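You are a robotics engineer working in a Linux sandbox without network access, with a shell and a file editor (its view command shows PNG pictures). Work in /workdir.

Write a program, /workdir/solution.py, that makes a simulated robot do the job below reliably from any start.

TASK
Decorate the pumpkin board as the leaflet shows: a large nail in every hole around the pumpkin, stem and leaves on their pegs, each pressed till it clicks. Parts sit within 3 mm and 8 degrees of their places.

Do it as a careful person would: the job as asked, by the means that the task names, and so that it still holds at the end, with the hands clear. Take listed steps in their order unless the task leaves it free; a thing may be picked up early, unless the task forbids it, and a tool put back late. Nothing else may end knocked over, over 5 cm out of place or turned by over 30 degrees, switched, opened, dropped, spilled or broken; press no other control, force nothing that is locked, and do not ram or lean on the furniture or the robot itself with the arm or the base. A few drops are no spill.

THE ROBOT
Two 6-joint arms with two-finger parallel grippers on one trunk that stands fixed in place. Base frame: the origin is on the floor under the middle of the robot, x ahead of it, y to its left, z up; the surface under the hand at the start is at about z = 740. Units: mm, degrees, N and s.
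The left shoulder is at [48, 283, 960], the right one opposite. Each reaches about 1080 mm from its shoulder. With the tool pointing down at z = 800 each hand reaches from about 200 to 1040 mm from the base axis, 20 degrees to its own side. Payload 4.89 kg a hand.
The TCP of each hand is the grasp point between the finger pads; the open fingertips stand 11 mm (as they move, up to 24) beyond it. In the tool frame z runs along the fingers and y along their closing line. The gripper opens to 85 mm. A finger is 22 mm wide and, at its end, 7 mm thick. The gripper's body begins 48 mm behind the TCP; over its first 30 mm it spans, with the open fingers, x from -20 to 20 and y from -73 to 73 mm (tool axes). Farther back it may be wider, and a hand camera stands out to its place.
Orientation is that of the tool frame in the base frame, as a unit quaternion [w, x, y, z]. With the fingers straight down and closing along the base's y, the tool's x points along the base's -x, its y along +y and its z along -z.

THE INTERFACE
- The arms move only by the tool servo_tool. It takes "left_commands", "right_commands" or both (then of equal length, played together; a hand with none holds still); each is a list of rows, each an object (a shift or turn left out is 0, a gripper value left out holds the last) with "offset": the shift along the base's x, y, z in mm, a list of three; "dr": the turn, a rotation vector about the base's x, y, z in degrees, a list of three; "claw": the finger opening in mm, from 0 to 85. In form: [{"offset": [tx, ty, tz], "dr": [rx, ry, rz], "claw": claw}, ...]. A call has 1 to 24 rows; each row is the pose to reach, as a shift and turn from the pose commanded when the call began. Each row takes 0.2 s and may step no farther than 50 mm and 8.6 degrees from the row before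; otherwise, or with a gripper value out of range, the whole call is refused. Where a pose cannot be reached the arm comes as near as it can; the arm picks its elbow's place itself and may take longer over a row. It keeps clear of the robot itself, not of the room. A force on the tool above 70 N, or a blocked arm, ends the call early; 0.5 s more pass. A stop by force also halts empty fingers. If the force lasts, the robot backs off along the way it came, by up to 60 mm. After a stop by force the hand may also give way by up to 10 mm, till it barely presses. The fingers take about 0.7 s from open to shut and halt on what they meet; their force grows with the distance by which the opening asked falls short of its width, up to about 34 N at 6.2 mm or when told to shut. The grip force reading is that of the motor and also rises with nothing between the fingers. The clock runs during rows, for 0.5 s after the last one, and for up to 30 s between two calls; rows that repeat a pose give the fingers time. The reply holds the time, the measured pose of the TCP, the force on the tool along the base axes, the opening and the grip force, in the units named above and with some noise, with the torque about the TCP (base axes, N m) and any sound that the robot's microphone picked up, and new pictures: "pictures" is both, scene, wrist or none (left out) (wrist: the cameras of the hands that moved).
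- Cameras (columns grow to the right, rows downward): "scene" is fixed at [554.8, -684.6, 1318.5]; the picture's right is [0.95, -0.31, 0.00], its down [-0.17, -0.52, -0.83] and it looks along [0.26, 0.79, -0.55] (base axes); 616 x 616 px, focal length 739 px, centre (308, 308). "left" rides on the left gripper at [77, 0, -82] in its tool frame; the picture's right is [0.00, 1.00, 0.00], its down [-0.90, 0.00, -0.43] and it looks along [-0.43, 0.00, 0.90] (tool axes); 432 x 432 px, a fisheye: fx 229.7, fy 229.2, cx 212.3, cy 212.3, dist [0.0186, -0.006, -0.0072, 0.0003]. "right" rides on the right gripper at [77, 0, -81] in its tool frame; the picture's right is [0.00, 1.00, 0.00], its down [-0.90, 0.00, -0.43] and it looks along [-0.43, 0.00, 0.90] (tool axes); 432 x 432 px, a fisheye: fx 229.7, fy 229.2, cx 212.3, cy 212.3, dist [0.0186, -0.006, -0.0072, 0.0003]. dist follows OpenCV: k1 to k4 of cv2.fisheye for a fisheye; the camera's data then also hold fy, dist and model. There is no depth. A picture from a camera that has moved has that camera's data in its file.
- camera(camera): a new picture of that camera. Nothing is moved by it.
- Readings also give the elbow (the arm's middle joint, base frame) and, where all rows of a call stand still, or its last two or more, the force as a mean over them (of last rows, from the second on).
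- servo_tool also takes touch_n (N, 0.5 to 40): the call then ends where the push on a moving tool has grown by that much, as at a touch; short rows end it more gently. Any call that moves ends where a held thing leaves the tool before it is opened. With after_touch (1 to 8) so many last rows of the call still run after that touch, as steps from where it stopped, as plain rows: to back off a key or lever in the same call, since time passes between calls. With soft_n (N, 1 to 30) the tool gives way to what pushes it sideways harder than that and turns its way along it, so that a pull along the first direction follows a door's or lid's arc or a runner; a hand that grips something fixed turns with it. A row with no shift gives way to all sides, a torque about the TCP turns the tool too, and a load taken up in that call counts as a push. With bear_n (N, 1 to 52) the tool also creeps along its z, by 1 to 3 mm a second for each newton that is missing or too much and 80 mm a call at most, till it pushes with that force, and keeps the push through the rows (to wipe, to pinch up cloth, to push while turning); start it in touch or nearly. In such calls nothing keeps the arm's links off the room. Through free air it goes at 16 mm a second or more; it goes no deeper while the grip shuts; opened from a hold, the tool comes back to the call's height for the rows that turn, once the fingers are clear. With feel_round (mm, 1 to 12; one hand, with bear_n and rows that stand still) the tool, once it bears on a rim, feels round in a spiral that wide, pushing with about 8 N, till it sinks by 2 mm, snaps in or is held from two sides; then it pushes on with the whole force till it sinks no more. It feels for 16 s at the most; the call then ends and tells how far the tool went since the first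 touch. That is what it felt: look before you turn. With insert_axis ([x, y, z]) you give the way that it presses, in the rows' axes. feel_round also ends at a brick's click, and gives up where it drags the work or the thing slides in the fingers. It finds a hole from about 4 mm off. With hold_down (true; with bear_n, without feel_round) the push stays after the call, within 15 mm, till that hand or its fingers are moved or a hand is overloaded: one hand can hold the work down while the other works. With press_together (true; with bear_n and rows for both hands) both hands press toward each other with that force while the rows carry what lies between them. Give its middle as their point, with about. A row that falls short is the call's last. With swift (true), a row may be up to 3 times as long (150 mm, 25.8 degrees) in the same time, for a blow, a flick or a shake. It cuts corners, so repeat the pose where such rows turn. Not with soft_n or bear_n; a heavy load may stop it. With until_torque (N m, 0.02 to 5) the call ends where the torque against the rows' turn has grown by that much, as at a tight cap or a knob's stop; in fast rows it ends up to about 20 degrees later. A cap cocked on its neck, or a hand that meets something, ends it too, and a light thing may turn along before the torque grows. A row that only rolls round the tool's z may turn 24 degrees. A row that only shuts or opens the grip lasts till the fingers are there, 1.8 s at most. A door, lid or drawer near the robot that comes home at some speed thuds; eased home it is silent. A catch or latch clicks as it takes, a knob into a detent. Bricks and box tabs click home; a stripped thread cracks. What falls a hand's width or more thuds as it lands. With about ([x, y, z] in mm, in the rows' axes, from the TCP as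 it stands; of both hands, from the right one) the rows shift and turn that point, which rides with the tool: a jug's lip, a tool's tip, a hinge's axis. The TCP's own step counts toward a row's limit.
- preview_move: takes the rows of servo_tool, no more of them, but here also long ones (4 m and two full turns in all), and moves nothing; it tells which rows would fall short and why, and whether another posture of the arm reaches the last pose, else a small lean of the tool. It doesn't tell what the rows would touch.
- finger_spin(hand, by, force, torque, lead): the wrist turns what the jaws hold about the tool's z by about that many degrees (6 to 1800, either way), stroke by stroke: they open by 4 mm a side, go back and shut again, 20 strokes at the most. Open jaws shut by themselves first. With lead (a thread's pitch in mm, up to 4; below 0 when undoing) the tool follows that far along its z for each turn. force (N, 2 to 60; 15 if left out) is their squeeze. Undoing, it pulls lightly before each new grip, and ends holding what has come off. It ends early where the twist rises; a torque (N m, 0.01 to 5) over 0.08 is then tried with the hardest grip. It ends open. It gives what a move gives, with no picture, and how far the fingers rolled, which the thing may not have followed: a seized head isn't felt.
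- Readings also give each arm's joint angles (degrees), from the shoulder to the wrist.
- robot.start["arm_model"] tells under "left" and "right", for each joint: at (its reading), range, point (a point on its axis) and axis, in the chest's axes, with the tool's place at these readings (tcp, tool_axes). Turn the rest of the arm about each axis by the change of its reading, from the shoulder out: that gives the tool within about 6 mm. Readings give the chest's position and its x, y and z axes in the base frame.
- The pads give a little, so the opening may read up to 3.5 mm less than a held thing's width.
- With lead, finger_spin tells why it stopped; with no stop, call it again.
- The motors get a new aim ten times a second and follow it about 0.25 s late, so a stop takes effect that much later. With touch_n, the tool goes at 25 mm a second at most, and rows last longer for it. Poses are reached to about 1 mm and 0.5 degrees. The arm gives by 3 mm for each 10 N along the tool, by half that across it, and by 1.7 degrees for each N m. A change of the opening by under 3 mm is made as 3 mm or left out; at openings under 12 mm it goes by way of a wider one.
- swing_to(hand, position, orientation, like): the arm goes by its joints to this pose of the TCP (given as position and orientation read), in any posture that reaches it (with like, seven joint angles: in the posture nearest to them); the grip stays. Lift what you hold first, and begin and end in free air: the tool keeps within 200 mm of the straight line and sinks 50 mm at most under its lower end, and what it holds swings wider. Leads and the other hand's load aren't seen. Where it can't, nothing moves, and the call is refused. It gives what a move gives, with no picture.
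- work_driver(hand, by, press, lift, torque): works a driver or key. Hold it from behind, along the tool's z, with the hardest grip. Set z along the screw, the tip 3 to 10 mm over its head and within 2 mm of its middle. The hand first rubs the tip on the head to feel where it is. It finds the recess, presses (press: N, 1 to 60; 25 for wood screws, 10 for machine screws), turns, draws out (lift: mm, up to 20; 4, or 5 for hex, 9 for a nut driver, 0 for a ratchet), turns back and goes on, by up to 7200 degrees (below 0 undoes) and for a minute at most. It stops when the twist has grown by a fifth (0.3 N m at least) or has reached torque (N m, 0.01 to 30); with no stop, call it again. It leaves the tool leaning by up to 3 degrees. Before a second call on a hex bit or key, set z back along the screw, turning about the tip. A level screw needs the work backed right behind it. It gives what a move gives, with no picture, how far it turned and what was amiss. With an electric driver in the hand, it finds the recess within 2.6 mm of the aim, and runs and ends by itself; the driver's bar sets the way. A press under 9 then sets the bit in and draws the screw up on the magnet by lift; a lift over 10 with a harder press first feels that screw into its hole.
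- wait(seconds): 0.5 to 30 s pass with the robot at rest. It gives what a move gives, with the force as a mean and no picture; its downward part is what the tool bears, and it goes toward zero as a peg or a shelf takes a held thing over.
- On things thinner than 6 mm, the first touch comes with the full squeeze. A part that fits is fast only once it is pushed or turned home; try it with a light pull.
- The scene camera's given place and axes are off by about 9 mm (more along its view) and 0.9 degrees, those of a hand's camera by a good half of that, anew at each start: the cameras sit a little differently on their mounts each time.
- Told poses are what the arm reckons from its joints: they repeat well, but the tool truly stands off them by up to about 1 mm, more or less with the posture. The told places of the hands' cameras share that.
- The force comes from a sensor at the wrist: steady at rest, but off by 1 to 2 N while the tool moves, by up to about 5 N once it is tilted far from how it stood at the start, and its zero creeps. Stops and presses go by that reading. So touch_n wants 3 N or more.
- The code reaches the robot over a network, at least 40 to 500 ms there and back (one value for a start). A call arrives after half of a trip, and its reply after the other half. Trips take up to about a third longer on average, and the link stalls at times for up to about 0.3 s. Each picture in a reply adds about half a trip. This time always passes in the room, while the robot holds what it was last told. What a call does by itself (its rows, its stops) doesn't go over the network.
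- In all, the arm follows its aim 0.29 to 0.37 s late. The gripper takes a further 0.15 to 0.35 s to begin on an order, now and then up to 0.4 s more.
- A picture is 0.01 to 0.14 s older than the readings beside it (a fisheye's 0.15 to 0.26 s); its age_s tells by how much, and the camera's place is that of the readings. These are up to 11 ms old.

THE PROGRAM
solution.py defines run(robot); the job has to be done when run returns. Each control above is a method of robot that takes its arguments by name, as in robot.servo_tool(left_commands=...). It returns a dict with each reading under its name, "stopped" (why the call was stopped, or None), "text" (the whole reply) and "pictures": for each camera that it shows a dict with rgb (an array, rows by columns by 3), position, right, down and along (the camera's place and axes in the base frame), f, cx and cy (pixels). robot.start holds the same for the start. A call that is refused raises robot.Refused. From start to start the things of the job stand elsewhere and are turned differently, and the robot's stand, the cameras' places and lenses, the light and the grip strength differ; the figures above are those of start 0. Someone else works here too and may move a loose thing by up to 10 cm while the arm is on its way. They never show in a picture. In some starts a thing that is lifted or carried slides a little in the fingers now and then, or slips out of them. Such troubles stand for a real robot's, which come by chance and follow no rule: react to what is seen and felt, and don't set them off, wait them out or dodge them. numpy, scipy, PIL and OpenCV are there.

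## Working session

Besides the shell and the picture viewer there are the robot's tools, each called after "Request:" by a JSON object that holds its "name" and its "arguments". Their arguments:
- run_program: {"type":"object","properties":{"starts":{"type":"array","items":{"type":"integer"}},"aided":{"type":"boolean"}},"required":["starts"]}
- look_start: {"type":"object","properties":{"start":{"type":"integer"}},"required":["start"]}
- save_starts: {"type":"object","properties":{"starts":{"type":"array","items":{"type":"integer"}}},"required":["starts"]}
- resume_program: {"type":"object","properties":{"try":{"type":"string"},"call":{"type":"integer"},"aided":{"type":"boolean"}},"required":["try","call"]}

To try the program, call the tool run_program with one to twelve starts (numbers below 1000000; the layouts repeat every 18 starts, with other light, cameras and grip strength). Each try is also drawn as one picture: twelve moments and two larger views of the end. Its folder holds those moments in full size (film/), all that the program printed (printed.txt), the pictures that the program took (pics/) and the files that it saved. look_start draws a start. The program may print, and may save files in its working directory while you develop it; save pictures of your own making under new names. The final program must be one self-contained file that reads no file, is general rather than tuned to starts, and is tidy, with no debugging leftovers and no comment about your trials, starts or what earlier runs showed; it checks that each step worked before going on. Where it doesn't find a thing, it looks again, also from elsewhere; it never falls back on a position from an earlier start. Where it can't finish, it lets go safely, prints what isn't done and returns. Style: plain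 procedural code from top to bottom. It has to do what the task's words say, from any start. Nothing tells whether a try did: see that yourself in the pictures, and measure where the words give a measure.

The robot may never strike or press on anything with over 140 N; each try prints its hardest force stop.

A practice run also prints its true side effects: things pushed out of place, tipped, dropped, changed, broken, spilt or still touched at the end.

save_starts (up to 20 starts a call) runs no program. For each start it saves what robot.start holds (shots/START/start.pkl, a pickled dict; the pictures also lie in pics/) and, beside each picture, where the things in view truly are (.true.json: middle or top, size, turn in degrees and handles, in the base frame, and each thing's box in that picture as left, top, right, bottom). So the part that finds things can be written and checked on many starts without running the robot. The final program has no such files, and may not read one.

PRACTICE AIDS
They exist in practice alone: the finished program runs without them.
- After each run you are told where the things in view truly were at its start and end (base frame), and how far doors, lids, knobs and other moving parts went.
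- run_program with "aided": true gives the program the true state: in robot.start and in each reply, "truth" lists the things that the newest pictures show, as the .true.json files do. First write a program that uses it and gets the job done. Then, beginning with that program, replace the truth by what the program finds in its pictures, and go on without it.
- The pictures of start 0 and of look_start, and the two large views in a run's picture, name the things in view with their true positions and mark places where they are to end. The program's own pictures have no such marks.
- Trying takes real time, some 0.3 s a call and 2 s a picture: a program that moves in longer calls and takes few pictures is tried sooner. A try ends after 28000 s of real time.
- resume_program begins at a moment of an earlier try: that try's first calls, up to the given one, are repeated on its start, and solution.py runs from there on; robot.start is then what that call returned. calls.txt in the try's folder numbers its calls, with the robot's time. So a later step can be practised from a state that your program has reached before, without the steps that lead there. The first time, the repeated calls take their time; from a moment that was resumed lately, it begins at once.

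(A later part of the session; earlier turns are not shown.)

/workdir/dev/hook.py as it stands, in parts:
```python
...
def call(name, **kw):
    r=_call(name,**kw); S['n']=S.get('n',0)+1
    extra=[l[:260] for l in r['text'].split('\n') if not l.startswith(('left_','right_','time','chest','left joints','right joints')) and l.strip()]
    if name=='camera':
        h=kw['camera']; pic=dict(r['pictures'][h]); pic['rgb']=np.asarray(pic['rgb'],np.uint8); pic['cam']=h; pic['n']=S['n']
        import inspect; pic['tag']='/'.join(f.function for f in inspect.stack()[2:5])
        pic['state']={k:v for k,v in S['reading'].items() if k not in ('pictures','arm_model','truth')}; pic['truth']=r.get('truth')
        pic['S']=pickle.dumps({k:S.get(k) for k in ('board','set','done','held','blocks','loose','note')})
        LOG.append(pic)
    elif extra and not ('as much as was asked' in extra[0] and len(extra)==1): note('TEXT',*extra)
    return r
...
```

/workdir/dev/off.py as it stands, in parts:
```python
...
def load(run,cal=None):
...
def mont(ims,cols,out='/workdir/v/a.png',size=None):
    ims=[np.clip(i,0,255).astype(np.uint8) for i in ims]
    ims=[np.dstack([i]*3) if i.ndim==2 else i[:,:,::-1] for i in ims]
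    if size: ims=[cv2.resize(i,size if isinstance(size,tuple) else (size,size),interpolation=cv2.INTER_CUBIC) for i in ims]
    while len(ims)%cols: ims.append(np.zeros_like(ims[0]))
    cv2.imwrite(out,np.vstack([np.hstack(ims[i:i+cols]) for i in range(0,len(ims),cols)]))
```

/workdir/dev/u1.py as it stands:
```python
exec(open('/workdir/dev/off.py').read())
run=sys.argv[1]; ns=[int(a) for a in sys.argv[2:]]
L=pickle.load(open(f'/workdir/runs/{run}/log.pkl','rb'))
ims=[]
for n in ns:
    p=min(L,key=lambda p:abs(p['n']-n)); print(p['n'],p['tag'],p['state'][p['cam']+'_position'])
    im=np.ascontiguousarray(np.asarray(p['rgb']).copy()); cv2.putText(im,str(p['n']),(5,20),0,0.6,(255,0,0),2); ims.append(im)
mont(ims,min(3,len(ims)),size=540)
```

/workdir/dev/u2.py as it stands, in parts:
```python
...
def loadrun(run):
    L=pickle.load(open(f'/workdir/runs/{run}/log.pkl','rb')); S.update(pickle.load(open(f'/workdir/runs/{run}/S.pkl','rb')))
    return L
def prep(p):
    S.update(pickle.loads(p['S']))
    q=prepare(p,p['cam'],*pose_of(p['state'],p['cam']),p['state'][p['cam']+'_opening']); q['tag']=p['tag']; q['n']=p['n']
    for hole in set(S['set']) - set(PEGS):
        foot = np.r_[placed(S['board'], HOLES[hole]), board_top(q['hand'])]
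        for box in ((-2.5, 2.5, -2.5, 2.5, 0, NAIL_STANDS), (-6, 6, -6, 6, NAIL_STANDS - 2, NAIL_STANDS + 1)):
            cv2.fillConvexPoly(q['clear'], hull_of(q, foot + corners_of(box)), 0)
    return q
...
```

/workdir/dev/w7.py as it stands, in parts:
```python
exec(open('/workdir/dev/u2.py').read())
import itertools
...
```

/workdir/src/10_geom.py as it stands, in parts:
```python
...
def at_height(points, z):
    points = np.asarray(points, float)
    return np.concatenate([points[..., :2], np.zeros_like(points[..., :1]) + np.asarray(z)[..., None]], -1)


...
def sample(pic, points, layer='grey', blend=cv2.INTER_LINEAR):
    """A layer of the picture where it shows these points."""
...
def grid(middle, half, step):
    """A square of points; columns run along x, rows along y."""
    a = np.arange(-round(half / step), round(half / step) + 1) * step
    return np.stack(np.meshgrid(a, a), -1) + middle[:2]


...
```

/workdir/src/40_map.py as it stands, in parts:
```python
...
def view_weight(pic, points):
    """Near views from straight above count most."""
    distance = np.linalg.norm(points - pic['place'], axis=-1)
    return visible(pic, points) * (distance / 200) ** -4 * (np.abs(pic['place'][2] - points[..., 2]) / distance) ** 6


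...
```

Request:
{"name": "run_program", "arguments": {"starts": [0,3,5,6,11,12,15,16], "aided": true}}

```text
start 0: the program ran to its end; ended at 3926 s after 1626 calls; force stops 0; side effects: none; picture: runs/015_start0/film.png
truly, at the start (base frame, mm): drilled pumpkin board middle [807.0, 22.0, 753.0], turned -91.0 degrees; large nail middle [819.0, 365.0, 743.0], turned 64.0 degrees; large nail middle [651.0, 198.0, 743.0], turned 64.0 degrees; large nail middle [925.0, 185.0, 743.0], turned -16.0 degrees; large nail middle [937.0, 288.0, 743.0], turned 3.0 degrees; large nail middle [727.0, 307.0, 743.0], turned -172.0 degrees; large nail middle [632.0, 242.0, 743.0], turned 82.0 degrees; large nail middle [619.0, 60.0, 743.0], turned 7.0 degrees; large nail middle [961.0, 108.0, 743.0], turned -99.0 degrees; large nail middle [903.0, -192.0, 743.0], turned 121.0 degrees; large nail middle [896.0, -147.0, 743.0], turned -105.0 degrees; large nail middle [697.0, -249.0, 743.0], turned 64.0 degrees; large nail middle [888.0, -239.0, 743.0], turned 19.0 degrees; large nail middle [570.0, -75.0, 743.0], turned 135.0 degrees; large nail middle [656.0, 38.0, 743.0], turned -25.0 degrees; large nail middle [578.0, 11.0, 743.0], turned -18.0 degrees
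truly, at the end (base frame, mm): drilled pumpkin board middle [796.0, 21.0, 753.0], turned -89.0 degrees; large nail middle [840.0, 81.0, 766.0], turned -10.0 degrees; large nail middle [708.0, -27.0, 766.0], turned 131.0 degrees; large nail middle [724.0, -57.0, 766.0], turned 12.0 degrees; large nail middle [815.0, 103.0, 766.0], turned -119.0 degrees; large nail middle [784.0, 118.0, 766.0], turned 90.0 degrees; large nail middle [721.0, 99.0, 766.0], turned -149.0 degrees; large nail middle [818.0, -63.0, 766.0], turned -128.0 degrees; large nail middle [841.0, -38.0, 766.0], turned -158.0 degrees; large nail middle [703.0, 70.0, 766.0], turned -179.0 degrees; large nail middle [787.0, -76.0, 766.0], turned 129.0 degrees; large nail middle [750.0, 116.0, 766.0], turned 62.0 degrees; large nail middle [888.0, -239.0, 743.0], turned 19.0 degrees; large nail middle [702.0, 38.0, 766.0], turned -9.0 degrees; large nail middle [850.0, -6.0, 766.0], turned -143.0 degrees; large nail middle [754.0, -72.0, 766.0], turned 162.0 degrees
Not done: nail 16
cpu 558 pics 450 surveys 5 trouble 15

start 3: the program ran to its end; ended at 4669 s after 1748 calls; force stops 0; side effects: none; picture: runs/015_start3/film.png
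truly, at the start (base frame, mm): drilled pumpkin board middle [685.0, 28.0, 753.0], turned -179.0 degrees; large nail middle [747.0, 189.0, 743.0], turned 108.0 degrees; large nail middle [893.0, 57.0, 743.0], turned -9.0 degrees; large nail middle [695.0, 308.0, 743.0], turned 101.0 degrees; large nail middle [778.0, 337.0, 743.0], turned 149.0 degrees; large nail middle [862.0, -20.0, 743.0], turned -162.0 degrees; large nail middle [697.0, 190.0, 743.0], turned 107.0 degrees; large nail middle [873.0, -226.0, 743.0], turned -12.0 degrees; large nail middle [945.0, -142.0, 743.0], turned 69.0 degrees; large nail middle [913.0, -85.0, 743.0], turned -52.0 degrees; large nail middle [572.0, -143.0, 743.0], turned -5.0 degrees; large nail middle [892.0, -152.0, 743.0], turned 50.0 degrees; large nail middle [914.0, 1.0, 743.0], turned -92.0 degrees; large nail middle [710.0, -126.0, 743.0], turned -47.0 degrees; large nail middle [613.0, -197.0, 743.0], turned 176.0 degrees; curly stem middle [752.0, -254.0, 746.0], turned 90.0 degrees
truly, at the end (base frame, mm): drilled pumpkin board middle [686.0, 27.0, 753.0], turned -179.0 degrees; large nail middle [627.0, -18.0, 766.0], turned 134.0 degrees; large nail middle [592.0, 69.0, 766.0], turned 141.0 degrees; large nail middle [703.0, 122.0, 766.0], turned -124.0 degrees; large nail middle [782.0, 40.0, 766.0], turned 143.0 degrees; large nail middle [602.0, 5.0, 766.0], turned 165.0 degrees; large nail middle [768.0, 9.0, 766.0], turned -141.0 degrees; large nail middle [659.0, -27.0, 766.0], turned 133.0 degrees; large nail middle [781.0, 74.0, 766.0], turned -8.0 degrees; large nail middle [764.0, 103.0, 766.0], turned -126.0 degrees; large nail middle [735.0, 121.0, 766.0], turned -124.0 degrees; large nail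 middle [669.0, 122.0, 766.0], turned -106.0 degrees; large nail middle [588.0, 36.0, 766.0], turned 173.0 degrees; large nail middle [746.0, -17.0, 766.0], turned -109.0 degrees; large nail middle [608.0, 99.0, 766.0], turned 174.0 degrees; large nail middle [714.0, -27.0, 766.0], turned 71.0 degrees
Done: every part and nail has clicked home.
cpu 546 pics 477 surveys 3 trouble 5

start 5: the simulator could not run this start; take another

start 6: the program ran to its end; ended at 3549 s after 1446 calls; force stops 1, the hardest at 70 N; side effects: none; picture: runs/015_start6/film.png
truly, at the start (base frame, mm): drilled pumpkin board middle [810.0, 75.0, 753.0], turned -90.0 degrees; large nail middle [706.0, 414.0, 743.0], turned 163.0 degrees; large nail middle [850.0, 421.0, 743.0], turned -50.0 degrees; large nail middle [829.0, 346.0, 743.0], turned 104.0 degrees; large nail middle [642.0, 182.0, 743.0], turned 27.0 degrees; large nail middle [661.0, 357.0, 743.0], turned 34.0 degrees; large nail middle [578.0, 30.0, 743.0], turned -126.0 degrees; large nail middle [966.0, 96.0, 743.0], turned 7.0 degrees; large nail middle [903.0, -105.0, 743.0], turned -6.0 degrees; large nail middle [790.0, -212.0, 743.0], turned -49.0 degrees; large nail middle [616.0, 116.0, 743.0], turned 115.0 degrees; large nail middle [592.0, -75.0, 743.0], turned 70.0 degrees; large nail middle [647.0, -131.0, 743.0], turned 52.0 degrees; large nail middle [641.0, 23.0, 743.0], turned 93.0 degrees; large nail middle [632.0, -37.0, 743.0], turned -127.0 degrees; curly stem middle [981.0, -225.0, 746.0], turned 154.0 degrees
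truly, at the end (base frame, mm): drilled pumpkin board middle [810.0, 75.0, 753.0], turned -90.0 degrees; large nail middle [865.0, 102.0, 766.0], turned 103.0 degrees; large nail middle [830.0, 157.0, 766.0], turned -115.0 degrees; large nail middle [715.0, 60.0, 766.0], turned 141.0 degrees; large nail middle [736.0, 154.0, 766.0], turned 151.0 degrees; large nail middle [800.0, -22.0, 766.0], turned 174.0 degrees; large nail middle [799.0, 172.0, 766.0], turned 94.0 degrees; large nail middle [721.0, 28.0, 766.0], turned 144.0 degrees; large nail middle [854.0, 15.0, 766.0], turned 141.0 degrees; large nail middle [766.0, -18.0, 766.0], turned 140.0 degrees; large nail middle [765.0, 170.0, 766.0], turned 115.0 degrees; large nail middle [831.0, -10.0, 766.0], turned 157.0 degrees; large nail middle [718.0, 125.0, 766.0], turned -176.0 degrees; large nail middle [716.0, 94.0, 766.0], turned -17.0 degrees; large nail middle [855.0, 134.0, 766.0], turned -48.0 degrees; large nail middle [736.0, -2.0, 766.0], turned 139.0 degrees
Done: every part and nail has clicked home.
cpu 371 pics 243 surveys 1 trouble 5

start 11: the program ran to its end; ended at 3622 s after 1701 calls; force stops 0; side effects: none; picture: runs/015_start11/film.png
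truly, at the start (base frame, mm): drilled pumpkin board middle [810.0, 25.0, 753.0], turned -90.0 degrees; large nail middle [644.0, 288.0, 743.0], turned -126.0 degrees; large nail middle [885.0, 223.0, 743.0], turned -78.0 degrees; large nail middle [840.0, 292.0, 743.0], turned -106.0 degrees; large nail middle [719.0, 339.0, 743.0], turned 89.0 degrees; large nail middle [589.0, 171.0, 743.0], turned 129.0 degrees; large nail middle [529.0, 162.0, 743.0], turned -155.0 degrees; large nail middle [625.0, 53.0, 743.0], turned 145.0 degrees; large nail middle [678.0, 185.0, 743.0], turned 107.0 degrees; large nail middle [824.0, -236.0, 743.0], turned 160.0 degrees; large nail middle [570.0, -30.0, 743.0], turned 53.0 degrees; large nail middle [586.0, -198.0, 743.0], turned 180.0 degrees; large nail middle [967.0, -92.0, 743.0], turned 26.0 degrees; large nail middle [662.0, -75.0, 743.0], turned 158.0 degrees; large nail middle [842.0, -215.0, 743.0], turned 26.0 degrees; large nail middle [949.0, -268.0, 743.0], turned 50.0 degrees
truly, at the end (base frame, mm): drilled pumpkin board middle [810.0, 25.0, 753.0], turned -90.0 degrees; large nail middle [717.0, 76.0, 766.0], turned 144.0 degrees; large nail middle [766.0, -68.0, 766.0], turned 135.0 degrees; large nail middle [716.0, 44.0, 766.0], turned 144.0 degrees; large nail middle [855.0, 84.0, 766.0], turned -45.0 degrees; large nail middle [733.0, 112.0, 761.0], turned 171.0 degrees; large nail middle [736.0, 104.0, 766.0], turned -176.0 degrees; large nail middle [854.0, -35.0, 766.0], turned -174.0 degrees; large nail middle [799.0, -72.0, 766.0], turned 144.0 degrees; large nail middle [715.0, 10.0, 766.0], turned -144.0 degrees; large nail middle [721.0, -22.0, 766.0], turned -143.0 degrees; large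 nail middle [765.0, 121.0, 766.0], turned -115.0 degrees; large nail middle [831.0, -60.0, 766.0], turned -75.0 degrees; large nail middle [863.0, -3.0, 766.0], turned -145.0 degrees; large nail middle [736.0, -51.0, 766.0], turned -114.0 degrees; large nail middle [830.0, 107.0, 766.0], turned -113.0 degrees
Not done: yellow leaf, nail 16
cpu 634 pics 544 surveys 5 trouble 5

start 12: the program did not end by itself; ended at 215 s after 114 calls; force stops 0; side effects: none; picture: runs/015_start12/film.png
truly, at the start (base frame, mm): drilled pumpkin board middle [810.0, 25.0, 753.0], turned -90.0 degrees; large nail middle [958.0, 106.0, 743.0], turned -100.0 degrees; large nail middle [639.0, -70.0, 743.0], turned -88.0 degrees; large nail middle [635.0, 232.0, 743.0], turned 88.0 degrees; large nail middle [817.0, 308.0, 743.0], turned 94.0 degrees; large nail middle [516.0, 193.0, 743.0], turned -143.0 degrees; large nail middle [635.0, 138.0, 743.0], turned 154.0 degrees; large nail middle [720.0, 248.0, 767.0], turned 66.0 degrees; large nail middle [792.0, 368.0, 743.0], turned 136.0 degrees; large nail middle [526.0, -12.0, 743.0], turned -146.0 degrees; large nail middle [676.0, -259.0, 743.0], turned -98.0 degrees; large nail middle [800.0, -242.0, 743.0], turned 41.0 degrees; large nail middle [860.0, -132.0, 743.0], turned 99.0 degrees; large nail middle [627.0, -178.0, 743.0], turned 156.0 degrees; large nail middle [545.0, -235.0, 743.0], turned 161.0 degrees; large nail middle [969.0, -252.0, 743.0], turned -4.0 degrees
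truly, at the end (base frame, mm): drilled pumpkin board middle [810.0, 25.0, 753.0], turned -90.0 degrees; large nail middle [958.0, 106.0, 743.0], turned -100.0 degrees; large nail middle [639.0, -70.0, 743.0], turned -88.0 degrees; large nail middle [635.0, 232.0, 743.0], turned 88.0 degrees; large nail middle [817.0, 308.0, 743.0], turned 94.0 degrees; large nail middle [516.0, 193.0, 743.0], turned -143.0 degrees; large nail middle [635.0, 138.0, 743.0], turned 154.0 degrees; large nail middle [720.0, 248.0, 767.0], turned 66.0 degrees; large nail middle [792.0, 368.0, 743.0], turned 136.0 degrees; large nail middle [526.0, -12.0, 743.0], turned -146.0 degrees; large nail middle [676.0, -259.0, 743.0], turned -98.0 degrees; large nail middle [800.0, -242.0, 743.0], turned 41.0 degrees; large nail middle [860.0, -132.0, 743.0], turned 99.0 degrees; large nail middle [627.0, -178.0, 743.0], turned 156.0 degrees; large nail middle [545.0, -235.0, 743.0], turned 161.0 degrees; large nail middle [969.0, -252.0, 743.0], turned -4.0 degrees

start 15: the simulator could not run this start; take another

start 16: the program ran to its end; ended at 2782 s after 1239 calls; force stops 0; side effects: none; picture: runs/015_start16/film.png
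truly, at the start (base frame, mm): drilled pumpkin board middle [810.0, 125.0, 753.0], turned -90.0 degrees; large nail middle [643.0, 208.0, 743.0], turned 118.0 degrees; large nail middle [859.0, 450.0, 743.0], turned -83.0 degrees; large nail middle [793.0, 425.0, 743.0], turned 124.0 degrees; large nail middle [629.0, 143.0, 743.0], turned 129.0 degrees; large nail middle [534.0, 378.0, 743.0], turned 99.0 degrees; large nail middle [708.0, 429.0, 743.0], turned 167.0 degrees; large nail middle [968.0, 172.0, 743.0], turned 111.0 degrees; large nail middle [577.0, 281.0, 743.0], turned 85.0 degrees; large nail middle [741.0, -152.0, 743.0], turned 40.0 degrees; large nail middle [618.0, -68.0, 743.0], turned -162.0 degrees; large nail middle [877.0, -57.0, 743.0], turned 69.0 degrees; large nail middle [889.0, -181.0, 743.0], turned 13.0 degrees; large nail middle [561.0, -121.0, 743.0], turned -92.0 degrees; large nail middle [953.0, -31.0, 743.0], turned -94.0 degrees; large nail middle [859.0, -121.0, 743.0], turned -175.0 degrees
truly, at the end (base frame, mm): drilled pumpkin board middle [810.0, 125.0, 753.0], turned -90.0 degrees; large nail middle [831.0, 40.0, 766.0], turned 23.0 degrees; large nail middle [765.0, 220.0, 766.0], turned 95.0 degrees; large nail middle [718.0, 175.0, 766.0], turned -175.0 degrees; large nail middle [854.0, 65.0, 766.0], turned 146.0 degrees; large nail middle [830.0, 207.0, 766.0], turned -132.0 degrees; large nail middle [862.0, 38.0, 761.0], turned 177.0 degrees; large nail middle [863.0, 97.0, 766.0], turned -114.0 degrees; large nail middle [721.0, 78.0, 766.0], turned 173.0 degrees; large nail middle [715.0, 110.0, 766.0], turned -175.0 degrees; large nail middle [736.0, 48.0, 766.0], turned 146.0 degrees; large nail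 middle [800.0, 27.0, 766.0], turned 144.0 degrees; large nail middle [736.0, 204.0, 766.0], turned 179.0 degrees; large nail middle [799.0, 221.0, 766.0], turned 65.0 degrees; large nail middle [766.0, 32.0, 766.0], turned 176.0 degrees; large nail middle [718.0, 74.0, 761.0], turned 101.0 degrees
Not done: nail 15, nail 16
cpu 373 pics 312 surveys 5 trouble 8
```

```bash
cd /workdir; ls runs | grep 015; for s in 5 12 15; do echo "== $s"; ls runs/015_start$s 2>/dev/null; tail -5 runs/015_start$s/printed.txt 2>/dev/null; tail -2 runs/015_start$s/calls.txt 2>/dev/null | cut -c1-200; done; free -m; cat /sys/fs/cgroup/memory.max /sys/fs/cgroup/memory.events 2>/dev/null; df -h /workdir | tail -1
```

```text
015_start0
015_start11
015_start12
015_start15
015_start16
015_start3
015_start5
015_start6
== 5
pics
printed.txt
solution.py
== 12
calls.txt
film
film.png
pics
printed.txt
solution.py
113 214.5 s servo_tool
114 214.7 s camera
== 15
pics
printed.txt
solution.py
               total        used        free      shared  buff/cache   available
Mem:            3984         303        3765          13          79        3681
Swap:              0           0           0
/dev/vda        252G  6.3G   75G   8% /
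```

```bash
cd /workdir; for s in 0 3 6 11 16; do echo "== $s"; grep -h "TEXT" runs/015_start$s/notes.txt | grep -v -E "TEXT stops so far: [0-9]+$|as much as was asked|snap" | sed 's/stops so far: [0-9]* //' | cut -c1-230 | head -12; grep TROUBLE runs/015_start$s/notes.txt | grep -v forced | cut -c1-200 | head -12; done
```

```text
== 0
394 t932 TEXT stopped in row 8 (right hand): the held thing left the tool; the commanded pose is now the measured one
744 t1814 TEXT stopped in row 8 (left hand): the held thing left the tool; the commanded pose is now the measured one
806 t1963 TEXT stopped in row 5 (left hand): the held thing left the tool; the commanded pose is now the measured one
1031 t2526 TEXT stopped in row 6 (right hand): the held thing left the tool; the commanded pose is now the measured one
330 t736 TROUBLE RuntimeError('there is no way to carry the nail') 
330 t736 TROUBLE RuntimeError('there is no way to carry the nail') 
394 t932 TROUBLE RuntimeError('the right hand was stopped on its way') 
744 t1814 TROUBLE RuntimeError('the left hand was stopped on its way') 
806 t1963 TROUBLE RuntimeError('the left hand was stopped on its way') 
1031 t2526 TROUBLE RuntimeError('the right hand was stopped on its way') 
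1479 t3625 TROUBLE RuntimeError('the board is not to be seen') 
1527 t3724 TROUBLE RuntimeError('the board is not to be seen') 
1575 t3821 TROUBLE RuntimeError('the board is not to be seen') 
1623 t3918 TROUBLE RuntimeError('the board is not to be seen') 
== 3
== 6
1067 t2647 TEXT stops so far: 1, the hardest at 70 N stopped in row 1 (left hand): the force on the tool passed its limit at 70 N (the readings are from after the stop); the commanded pose is now the measured one
1068 t2649 TEXT stops so far: 1, the hardest at 70 N
1069 t2651 TEXT stops so far: 1, the hardest at 70 N
1070 t2656 TEXT stops so far: 1, the hardest at 70 N
1072 t2659 TEXT stops so far: 1, the hardest at 70 N
1074 t2664 TEXT stops so far: 1, the hardest at 70 N
1075 t2667 TEXT stops so far: 1, the hardest at 70 N
1077 t2673 TEXT stops so far: 1, the hardest at 70 N
1078 t2675 TEXT stops so far: 1, the hardest at 70 N
1079 t2677 TEXT stops so far: 1, the hardest at 70 N
1080 t2684 TEXT stops so far: 1, the hardest at 70 N
1081 t2687 TEXT stops so far: 1, the hardest at 70 N
== 11
== 16
1103 t2491 TROUBLE RuntimeError('the board is not to be seen') 
1148 t2587 TROUBLE RuntimeError('the board is not to be seen') 
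1193 t2682 TROUBLE RuntimeError('the board is not to be seen') 
1238 t2775 TROUBLE RuntimeError('the board is not to be seen') 
```

```bash
cd /workdir; dmesg 2>/dev/null | grep -i -E "killed|oom" | tail -5 | cut -c1-200; echo "== 6"; grep -v "stops so far: 1, the hardest at 70 N$" runs/015_start6/notes.txt | awk '$1>1050 && $1<1075' | cut -c1-220; grep -E "^106[4-8] " runs/015_start6/calls.txt; echo "== 11"; grep -v -E "stops so far|SURVEY" runs/015_start11/notes.txt | grep -n -i -E "yellow" | cut -c1-200 | head; grep SURVEY runs/015_start11/notes.txt | cut -c1-260; echo "== 0";  grep -v -E "stops so far|SURVEY" runs/015_start0/notes.txt | awk '$1>318 && $1<345' | cut -c1-200;  grep SURVEY runs/015_start0/notes.txt | cut -c1-1500
```

```text
== 6
1054 t2605 GOAL 14 left shank 0 False
1058 t2624 look nail [751.34  98.8   28.65] 0.91 -> (array([751.  ,  98.44,  28.54]), 0.84, 0.55)
1058 t2624 no way to grip
1058 t2624 GOAL 14 left shank 10 False
1062 t2633 look nail [751.    98.44  28.54] 0.84 -> (array([751.02,  98.9 ,  28.76]), 0.87, 0.62)
1065 t2643 take left shank 10 0 [-1.5   0.   22.69] touched True 0.02 [-0.55 -1.44 -0.34]
1067 t2647 TEXT stops so far: 1, the hardest at 70 N stopped in row 1 (left hand): the force on the tool passed its limit at 70 N (the readings are from after the stop); the commanded pose is now the measured one
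1067 t2647 width 0.00 23.70
1069 t2651 GOAL 14 left shank 10 False
1073 t2659 look nail [769.95 292.48 281.17] 0.53 -> (array([769.07, 287.3 , 283.41]), 0.85, 0.38)
1064 2639.6 s servo_tool
1065 2643.2 s servo_tool
1066 2644.9 s servo_tool
1067 2646.6 s servo_tool
1068 2648.7 s servo_tool
== 11
25:172 t368 GOAL yellow leaf left sides 10 False
26:177 t380 look yellow leaf [942.34 224.66 280.88] 1.00 -> (array([982.46, 262.56, 282.77]), 1.0, 1.0)
32:325 t644 look yellow leaf [982.15 262.42 282.53] 1.00 -> (array([982.42, 262.57, 282.52]), 1.0, 1.0)
37:474 t906 look yellow leaf [982.09 262.37 282.32] 1.00 -> (array([982.33, 262.41, 282.49]), 1.0, 1.0)
42:623 t1174 look yellow leaf [982.17 262.51 282.25] 1.00 -> (array([982.35, 262.43, 282.61]), 1.0, 1.0)
47:772 t1456 look yellow leaf [982.18 262.51 282.22] 1.00 -> (array([982.41, 262.77, 282.56]), 1.0, 1.0)
114 t200 SURVEY [('gr', [839.0, 375.0, 338.0], 1.0), ('ye', [942.0, 225.0, 281.0], 1.0), ('st', [914.0, -160.0, 132.0], 1.0), ('na', [586.0, -198.0, 247.0], 1.04), ('na', [886.0, 222.0, 350.0], 1.03), ('na', [678.0, 184.0, 175.0], 1.02), ('na', [624.0, 53.0, 2
319 t607 SURVEY [('gr', [839.0, 375.0, 337.0], 1.0), ('ye', [982.0, 262.0, 283.0], 1.0), ('na', [885.0, 223.0, 350.0], 1.0), ('na', [528.0, 161.0, 137.0], 1.0), ('na', [677.0, 185.0, 175.0], 0.95), ('na', [589.0, 171.0, 61.0], 0.93), ('na', [662.0, -75.0, 90.0
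468 t869 SURVEY [('gr', [839.0, 375.0, 337.0], 1.0), ('ye', [982.0, 262.0, 282.0], 1.0), ('na', [528.0, 162.0, 136.0], 1.02), ('na', [885.0, 223.0, 351.0], 1.01), ('na', [677.0, 184.0, 176.0], 0.96), ('na', [662.0, -75.0, 90.0], 0.94), ('na', [625.0, 53.0, 213
617 t1137 SURVEY [('gr', [839.0, 375.0, 338.0], 1.0), ('ye', [982.0, 263.0, 282.0], 1.0), ('na', [528.0, 162.0, 137.0], 1.01), ('na', [885.0, 223.0, 351.0], 1.0), ('na', [589.0, 171.0, 60.0], 0.95), ('na', [662.0, -74.0, 90.0], 0.94), ('na', [677.0, 185.0, 175
766 t1448 SURVEY [('gr', [839.0, 375.0, 337.0], 1.0), ('ye', [982.0, 263.0, 282.0], 1.0), ('na', [885.0, 223.0, 350.0], 1.0), ('na', [677.0, 185.0, 175.0], 0.94), ('na', [662.0, -75.0, 90.0], 0.93), ('na', [589.0, 171.0, 61.0], 0.93), ('na', [624.0, 53.0, 213.
== 0
319 t712 GOAL 1 right shank 40 False
324 t722 look nail [961.82 107.28 192.49] 0.62 -> (array([962.49, 107.89, 193.1 ]), 0.66, 0.32)
327 t731 take right shank 40 0 [-8.98  0.   22.66] touched True 0.92 [-0.1   0.06  0.53]
329 t734 width 3.20 28.00
330 t736 TROUBLE RuntimeError('there is no way to carry the nail') 
330 t736 TROUBLE RuntimeError('there is no way to carry the nail') 
333 t746 search [951.1  105.24]
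112 t214 SURVEY [('ye', [887.0, 274.0, 88.0], 1.0), ('st', [834.0, -293.0, 30.0], 1.0), ('gr', [563.0, 106.0, 174.0], 1.0), ('na', [937.0, 287.0, 295.0], 1.06), ('na', [619.0, 60.0, 299.0], 1.02), ('na', [652.0, 197.0, 356.0], 0.99), ('na', [903.0, -192.0, 189.0], 0.97), ('na', [633.0, 242.0, 15.0], 0.93), ('na', [925.0, 183.0, 276.0], 0.9), ('na', [819.0, 365.0, 132.0], 0.89), ('na', [656.0, 39.0, 267.0], 0.85), ('na', [896.0, -147.0, 323.0], 0.82), ('na', [578.0, 12.0, 274.0], 0.8), ('na', [727.0, 306.0, 256.0], 0.8), ('na', [566.0, -27.0, 239.0], 0.71), ('na', [697.0, -250.0, 357.0], 0.67), ('na', [962.0, 107.0, 192.0], 0.62), ('na', [570.0, -76.0, 67.0], 0.58), ('na', [988.0, 232.0, 100.0], 0.29), ('na', [941.0, -49.0, 270.0], 0.28)]
```

```bash
cd /workdir; grep -v "stops so far: 1, the hardest at 70 N$" runs/015_start6/notes.txt | awk '$1>1030 && $1<1200' | grep -v -E "probe|press|board|pushed" | cut -c1-170; python3 - <<'E'
import pickle
L=pickle.load(open('runs/015_start6/log.pkl','rb'))
for p in L:
    if 1050<p['n']<1080: print(p['n'],p['tag'],p['state']['left_position'],p['state']['left_opening'],[(t['centre'],t.get('tilt')) for t in p['truth'] if t['name']=='large nail' and t['centre'][2]!=766])
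E
python3 dev/u1.py 015_start6 1056 1058 1062
```

```text
1032 t2559 look nail [580. 140.  40.] 1.00 -> (array([580.67, 137.7 ,  40.32]), 0.9, 0.63)
1035 t2569 take left head 50.00 180 [-7.3  0.  20.6] touched True 0.10 [-0.33 -1.34 -0.17]
1037 t2572 width 10.90 31.80
1043 t2589 FORCED DROP any [769.8  115.14]
1044 t2591 TROUBLE RuntimeError('forced') 
1044 t2591 search [754.1 105.4]
1054 t2605 GOAL 14 left shank 0 False
1058 t2624 look nail [751.34  98.8   28.65] 0.91 -> (array([751.  ,  98.44,  28.54]), 0.84, 0.55)
1058 t2624 no way to grip
1058 t2624 GOAL 14 left shank 10 False
1062 t2633 look nail [751.    98.44  28.54] 0.84 -> (array([751.02,  98.9 ,  28.76]), 0.87, 0.62)
1065 t2643 take left shank 10 0 [-1.5   0.   22.69] touched True 0.02 [-0.55 -1.44 -0.34]
1067 t2647 TEXT stops so far: 1, the hardest at 70 N stopped in row 1 (left hand): the force on the tool passed its limit at 70 N (the readings are from after the stop); 
1067 t2647 width 0.00 23.70
1069 t2651 GOAL 14 left shank 10 False
1073 t2659 look nail [769.95 292.48 281.17] 0.53 -> (array([769.07, 287.3 , 283.41]), 0.85, 0.38)
1076 t2671 TEXT stops so far: 1, the hardest at 70 N stopped in row 12 (left hand): the force on the tool changed by as much as was asked; the commanded pose now lies on 
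1076 t2671 take left shank 10 0 [-1.5   0.   22.69] touched True -0.08 [-0.15 -0.82 -0.44]
1078 t2675 width 2.90 27.40
1082 t2691 laid [580. 140.  40.] -0.50 2.90
1084 t2695 GOAL 14 left head 50.00 True
1089 t2706 look nail [580. 140.  40.] 1.00 -> (array([580.45, 138.12,  40.22]), 0.95, 0.53)
1092 t2716 TEXT stops so far: 1, the hardest at 70 N stopped in row 12 (left hand): the force on the tool changed by as much as was asked; the commanded pose now lies on 
1092 t2716 take left head 50.00 180 [-7.3  0.  20.6] touched True 0.20 [-0.27 -1.29 -0.07]
1094 t2719 width 10.90 32.10
1100 t2738 TEXT stops so far: 1, the hardest at 70 N stopped in row 15 (left hand): the force on the tool changed by as much as was asked; the commanded pose now lies on 
1103 t2742 nail 14 yaw 30.00 drop 0.86 True [ 0.11 -0.14]
1105 t2748 TEXT stops so far: 1, the hardest at 70 N stopped in row 10 (left hand): the force on the tool changed by as much as was asked; the commanded pose now lies on 
1108 t2755 TEXT stops so far: 1, the hardest at 70 N stopped in row 13 (left hand): the force on the tool changed by as much as was asked; the commanded pose now lies on 
1111 t2765 GOAL 15 left shank 0 False
1117 t2780 look nail [751.02  98.9   28.76] 0.87 -> (array([751.06,  99.51,  25.66]), 0.92, 0.61)
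1117 t2780 no way to grip
1117 t2780 GOAL 15 left shank 10 False
1121 t2786 look nail [751.06  99.51  25.66] 0.92 -> (array([750.74,  99.21,  26.05]), 0.96, 0.63)
1121 t2786 no way to grip
1121 t2786 GOAL 15 left shank -10 False
1126 t2800 look nail [750.74  99.21  26.05] 0.96 -> (array([750.84,  99.91,  26.27]), 0.95, 0.66)
1126 t2800 no way to grip
1126 t2800 GOAL 15 left shank 20 False
1130 t2808 look nail [750.84  99.91  26.27] 0.95 -> (array([751.23,  99.98,  24.95]), 0.95, 0.64)
1133 t2818 TEXT stops so far: 1, the hardest at 70 N stopped in row 12 (left hand): the force on the tool changed by as much as was asked; the commanded pose now lies on 
1133 t2818 take left shank 20 0 [-6.18  0.   22.6 ] touched True 0.18 [ 0.44 -1.33 -0.19]
1135 t2821 width 2.90 27.20
1139 t2834 TEXT stops so far: 1, the hardest at 70 N stopped in row 12 (left hand): the force on the tool changed by as much as was asked; the commanded pose now lies on 
1139 t2834 laid [580. 140.  40.] 1.31 2.90
1141 t2839 GOAL 15 left head 50.00 True
1146 t2849 look nail [580. 140.  40.] 1.00 -> (array([579.03, 137.81,  38.08]), 0.91, 0.63)
1149 t2858 TEXT stops so far: 1, the hardest at 70 N stopped in row 12 (left hand): the force on the tool changed by as much as was asked; the commanded pose now lies on 
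1149 t2858 take left head 50.00 180 [-7.3  0.  20.6] touched True 0.20 [-0.15 -1.35 -0.07]
1151 t2862 width 10.90 31.70
1157 t2879 TEXT stops so far: 1, the hardest at 70 N stopped in row 14 (left hand): the force on the tool changed by as much as was asked; the commanded pose now lies on 
1160 t2883 nail 15 yaw 0.00 drop 0.96 True [ 0.1  -0.69]
1162 t2888 TEXT stops so far: 1, the hardest at 70 N stopped in row 10 (left hand): the force on the tool changed by as much as was asked; the commanded pose now lies on 
1165 t2895 TEXT stops so far: 1, the hardest at 70 N stopped in row 11 (left hand): the force on the tool changed by as much as was asked; the commanded pose now lies on 
1168 t2901 TEXT stops so far: 1, the hardest at 70 N stopped in row 10 (left hand): the force on the tool changed by as much as was asked; the commanded pose now lies on 
1171 t2907 TEXT stops so far: 1, the hardest at 70 N stopped in row 11 (left hand): the force on the tool changed by as much as was asked; the commanded pose now lies on 
1174 t2914 TEXT stops so far: 1, the hardest at 70 N stopped in row 11 (left hand): the force on the tool changed by as much as was asked; the commanded pose now lies on 
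1177 t2920 TEXT stops so far: 1, the hardest at 70 N stopped in row 10 (left hand): the force on the tool changed by as much as was asked; the commanded pose now lies on 
1180 t2926 TEXT stops so far: 1, the hardest at 70 N stopped in row 11 (left hand): the force on the tool changed by as much as was asked; the commanded pose now lies on 
1183 t2933 TEXT stops so far: 1, the hardest at 70 N stopped in row 11 (left hand): the force on the tool changed by as much as was asked; the commanded pose now lies on 
1186 t2940 TEXT stops so far: 1, the hardest at 70 N stopped in row 11 (left hand): the force on the tool changed by as much as was asked; the commanded pose now lies on 
1192 t2958 laid [580. 140.  40.] -0.50 10.90
1194 t2963 GOAL 15 left head 50.00 True
1198 t2968 look nail [580. 140.  40.] 1.00 -> (array([581.01, 139.76,  44.55]), 1.01, 0.69)
1052 look_over/search_around/advance [766.7, 89.5, 817.1] 85.1 [([751.0, 99.0, 761.0], 84), ([769.0, 287.0, 761.0], 84)]
1054 look_over/search_around/advance [873.3, 89.8, 818.1] 85.1 [([751.0, 99.0, 761.0], 84), ([769.0, 287.0, 761.0], 84)]
1056 look_over/look_before_grip/fetch [818.8, 166.1, 800.2] 52.8 [([751.0, 99.0, 761.0], 84), ([769.0, 287.0, 761.0], 84)]
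1058 look_before_grip/fetch/advance [747.5, 96.1, 824.4] 50.6 [([751.0, 99.0, 761.0], 84), ([769.0, 287.0, 761.0], 84)]
1060 look_over/look_before_grip/fetch [804.0, 127.2, 805.6] 50.6 [([751.0, 99.0, 761.0], 84), ([769.0, 287.0, 761.0], 84)]
1062 look_before_grip/fetch/advance [749.6, 97.2, 826.2] 50.6 [([751.0, 99.0, 761.0], 84), ([769.0, 287.0, 761.0], 84)]
1071 look_over/look_before_grip/fetch [781.4, 230.9, 806.6] 49.9 [([751.0, 100.0, 761.0], 84), ([769.0, 287.0, 761.0], 84)]
1073 look_before_grip/fetch/advance [769.5, 292.2, 815.2] 49.9 [([769.0, 287.0, 761.0], 84)]
1056 look_over/look_before_grip/fetch [818.8, 166.1, 800.2]
1058 look_before_grip/fetch/advance [747.5, 96.1, 824.4]
1062 look_before_grip/fetch/advance [749.6, 97.2, 826.2]
```

View /workdir/v/a.png

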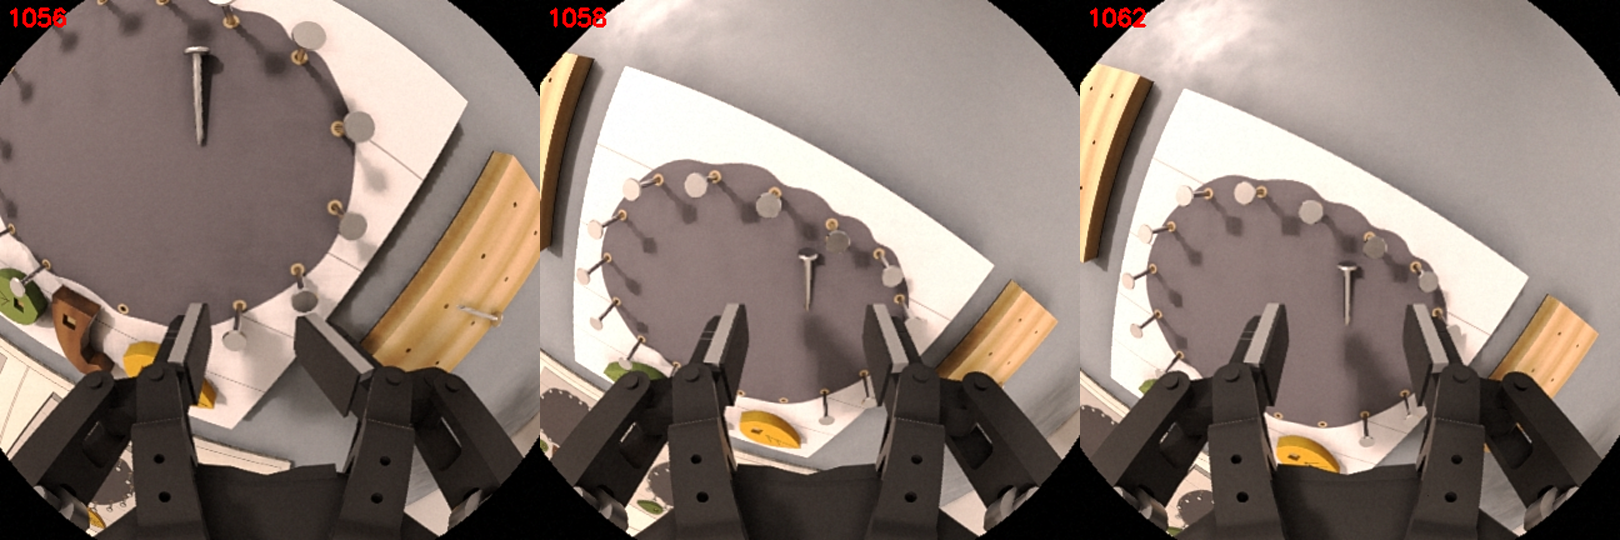

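```bash
cd /workdir; sed -i "s/if not l.startswith(('left_',/if not l.startswith(('stops so far','left_',/" dev/hook.py
cat > dev/w8.py <<'E'
exec(open('/workdir/dev/u2.py').read())
ims=[]
for run,spot in (('015_start11',(733,112)),('015_start16',(862,38)),('015_start16',(718,74)),('015_start0',(888,-239))):
    L=loadrun(run); spot=np.array(spot,float); z=743 if spot[1]<-200 else 761
    ps=[p for p in L if any(t['name']=='large nail' and np.linalg.norm(np.array(t['centre'])-np.r_[spot,z])<2.5 for t in p['truth'] or [])]
    qs=[]
    for p in ps:
        if np.linalg.norm(np.array(p['position'])[:2]-spot)<110:
            q=prep(p); qs.append((view_weight(q,np.r_[spot,z][None])[0]+1e-3/np.linalg.norm(q['place']-np.r_[spot,z]),q['n'],sample(q,at_height(grid(spot,40,0.25),z),'rgb',cv2.INTER_CUBIC)[::-1],(q['place']-np.r_[spot,z]).round()))
    print(run,spot,len(ps),len(qs))
    qs.sort(key=lambda a:-a[0])
    for k in range(4):
        _,n,im,d=qs[min(k,len(qs)-1)]; im=np.ascontiguousarray(im); cv2.putText(im,f"{n} {d}",(3,15),0,0.5,(255,0,0),1); ims.append(im)
mont(ims,4)
E
python3 dev/w8.py; for s in 11 16; do echo == $s; grep -E "FORCED|no plan|look nail" runs/015_start$s/notes.txt | grep -E -A4 "FORCED" | cut -c1-150 | grep -v "^--" | head -26; done
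```

```text
015_start11 [733. 112.] 98 30
015_start16 [862.  38.] 125 10
015_start16 [718.  74.] 201 44
015_start0 [ 888. -239.] 450 17
== 11
940 t1846 FORCED DROP any [745.56 116.34]
968 t1904 look nail [827.01 170.33 178.45] 0.26 -> None
974 t1912 look nail [720.41 119.21  15.18] 0.26 -> (array([723.6 , 119.56,  12.4 ]), 0.61, 0.21)
985 t1935 look nail [723.6  119.56  12.4 ] 0.61 -> (array([723.48, 119.52,  12.41]), 0.48, 0.15)
1014 t2005 look nail [677.77 184.53 174.86] 0.98 -> (array([678.17, 184.18, 175.37]), 1.02, 0.76)
1124 t2270 FORCED DROP any [898.87 -13.55]
1141 t2312 look nail [947.46  12.96  76.68] 0.81 -> (array([947.28,  13.13,  76.6 ]), 0.75, 0.47)
1157 t2359 look nail [ 520. -120.   60.] 1.00 -> (array([ 516.99, -117.25,   69.7 ]), 0.98, 0.59)
1196 t2446 look nail [569.48 -29.82 344.81] 0.96 -> (array([570.47, -30.4 , 345.52]), 0.85, 0.51)
1219 t2502 look nail [ 823.39 -236.08   92.68] 0.59 -> (array([ 823.68, -234.44,   92.47]), 0.73, 0.3)
1271 t2631 FORCED DROP any [744.25 129.91]
1299 t2689 look nail [833.32 118.35 271.72] 0.38 -> None
1305 t2700 look nail [725.92 280.78 347.64] 0.35 -> None
1309 t2709 look nail [840.39 291.97 321.8 ] 0.90 -> (array([840.59, 291.86, 322.02]), 0.87, 0.62)
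1332 t2761 look nail [643.03 289.03 301.85] 0.81 -> (array([643.78, 287.66, 302.26]), 0.99, 0.71)
1403 t2926 FORCED DROP middle [770.08 123.05]
1421 t2963 look nail [880.71  64.35  87.38] 0.34 -> (array([892.76,  42.36,  -3.12]), 0.43, 0.14)
1425 t2972 look nail [760.73  56.6  318.68] 0.96 -> (array([760.44,  56.6 , 318.42]), 0.94, 0.72)
1441 t3013 look nail [580. 160.  40.] 1.00 -> (array([581.12, 159.74,  39.53]), 0.83, 0.37)
1465 t3070 look nail [ 886.73 -282.45  248.74] 0.86 -> (array([ 887.1 , -282.34,  248.49]), 0.97, 0.48)
1586 t3361 FORCED DROP any [783.6  58.4]
1604 t3400 look nail [731.87 131.93  88.53] 0.32 -> None
1609 t3413 look nail [765.74  70.07 336.41] 1.01 -> (array([765.04,  70.22, 336.27]), 0.96, 0.72)
1625 t3452 look nail [580. 140.  40.] 1.00 -> (array([580.47, 140.3 ,  39.54]), 0.97, 0.6)
1644 t3499 no plan [876.79  44.85 162.3 ] 0.48
== 16
294 t624 FORCED DROP middle [827.6   44.73]
309 t651 look nail [754.53 143.26 320.42] 1.08 -> (array([754.38, 143.23, 320.47]), 0.92, 0.5)
333 t703 look nail [877.62 -57.76   0.42] 0.83 -> (array([876.12, -58.57,   0.85]), 0.86, 0.53)
348 t733 look nail [580. 140.  40.] 1.00 -> (array([581.64, 139.75,  41.8 ]), 0.86, 0.65)
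372 t785 look nail [953.53 -31.4  197.76] 1.08 -> (array([953.01, -32.42, 197.73]), 0.9, 0.6)
441 t944 FORCED DROP any [737.94  82.17]
470 t993 look nail [988.09 332.17 100.26] 0.35 -> None
477 t1010 look nail [721.23  75.93  15.01] 0.31 -> (array([716.65,  77.51, 182.71]), 0.32, 0.08)
485 t1032 look nail [880.59 163.33  87.28] 0.29 -> (array([892.72, 142.18,  -1.67]), 0.31, 0.1)
489 t1039 look nail [618.8  -68.03 266.38] 0.96 -> (array([618.06, -68.54, 266.44]), 0.96, 0.53)
615 t1311 FORCED DROP middle [716.15 148.82]
633 t1345 look nail [778.95 266.83  -0.18] 0.30 -> None
639 t1356 look nail [745.31  78.1  367.12] 0.30 -> None
647 t1374 look nail [824.47 -24.9  353.5 ] 0.27 -> None
652 t1388 look nail [745.18 121.42   8.93] 0.95 -> (array([745.12, 121.8 ,   8.54]), 0.98, 0.65)
795 t1798 FORCED DROP any [855.91  58.78]
825 t1870 look nail [1006.36  -92.96  151.78] 0.45 -> None
834 t1893 look nail [864.25  37.64 112.1 ] 0.44 -> None
839 t1910 look nail [859.86 448.65 345.79] 1.03 -> (array([859.49, 448.88, 345.52]), 0.98, 0.64)
890 t2020 look nail [580. 140.  40.] 1.00 -> (array([579.34, 139.76,  43.75]), 0.95, 0.57)
```

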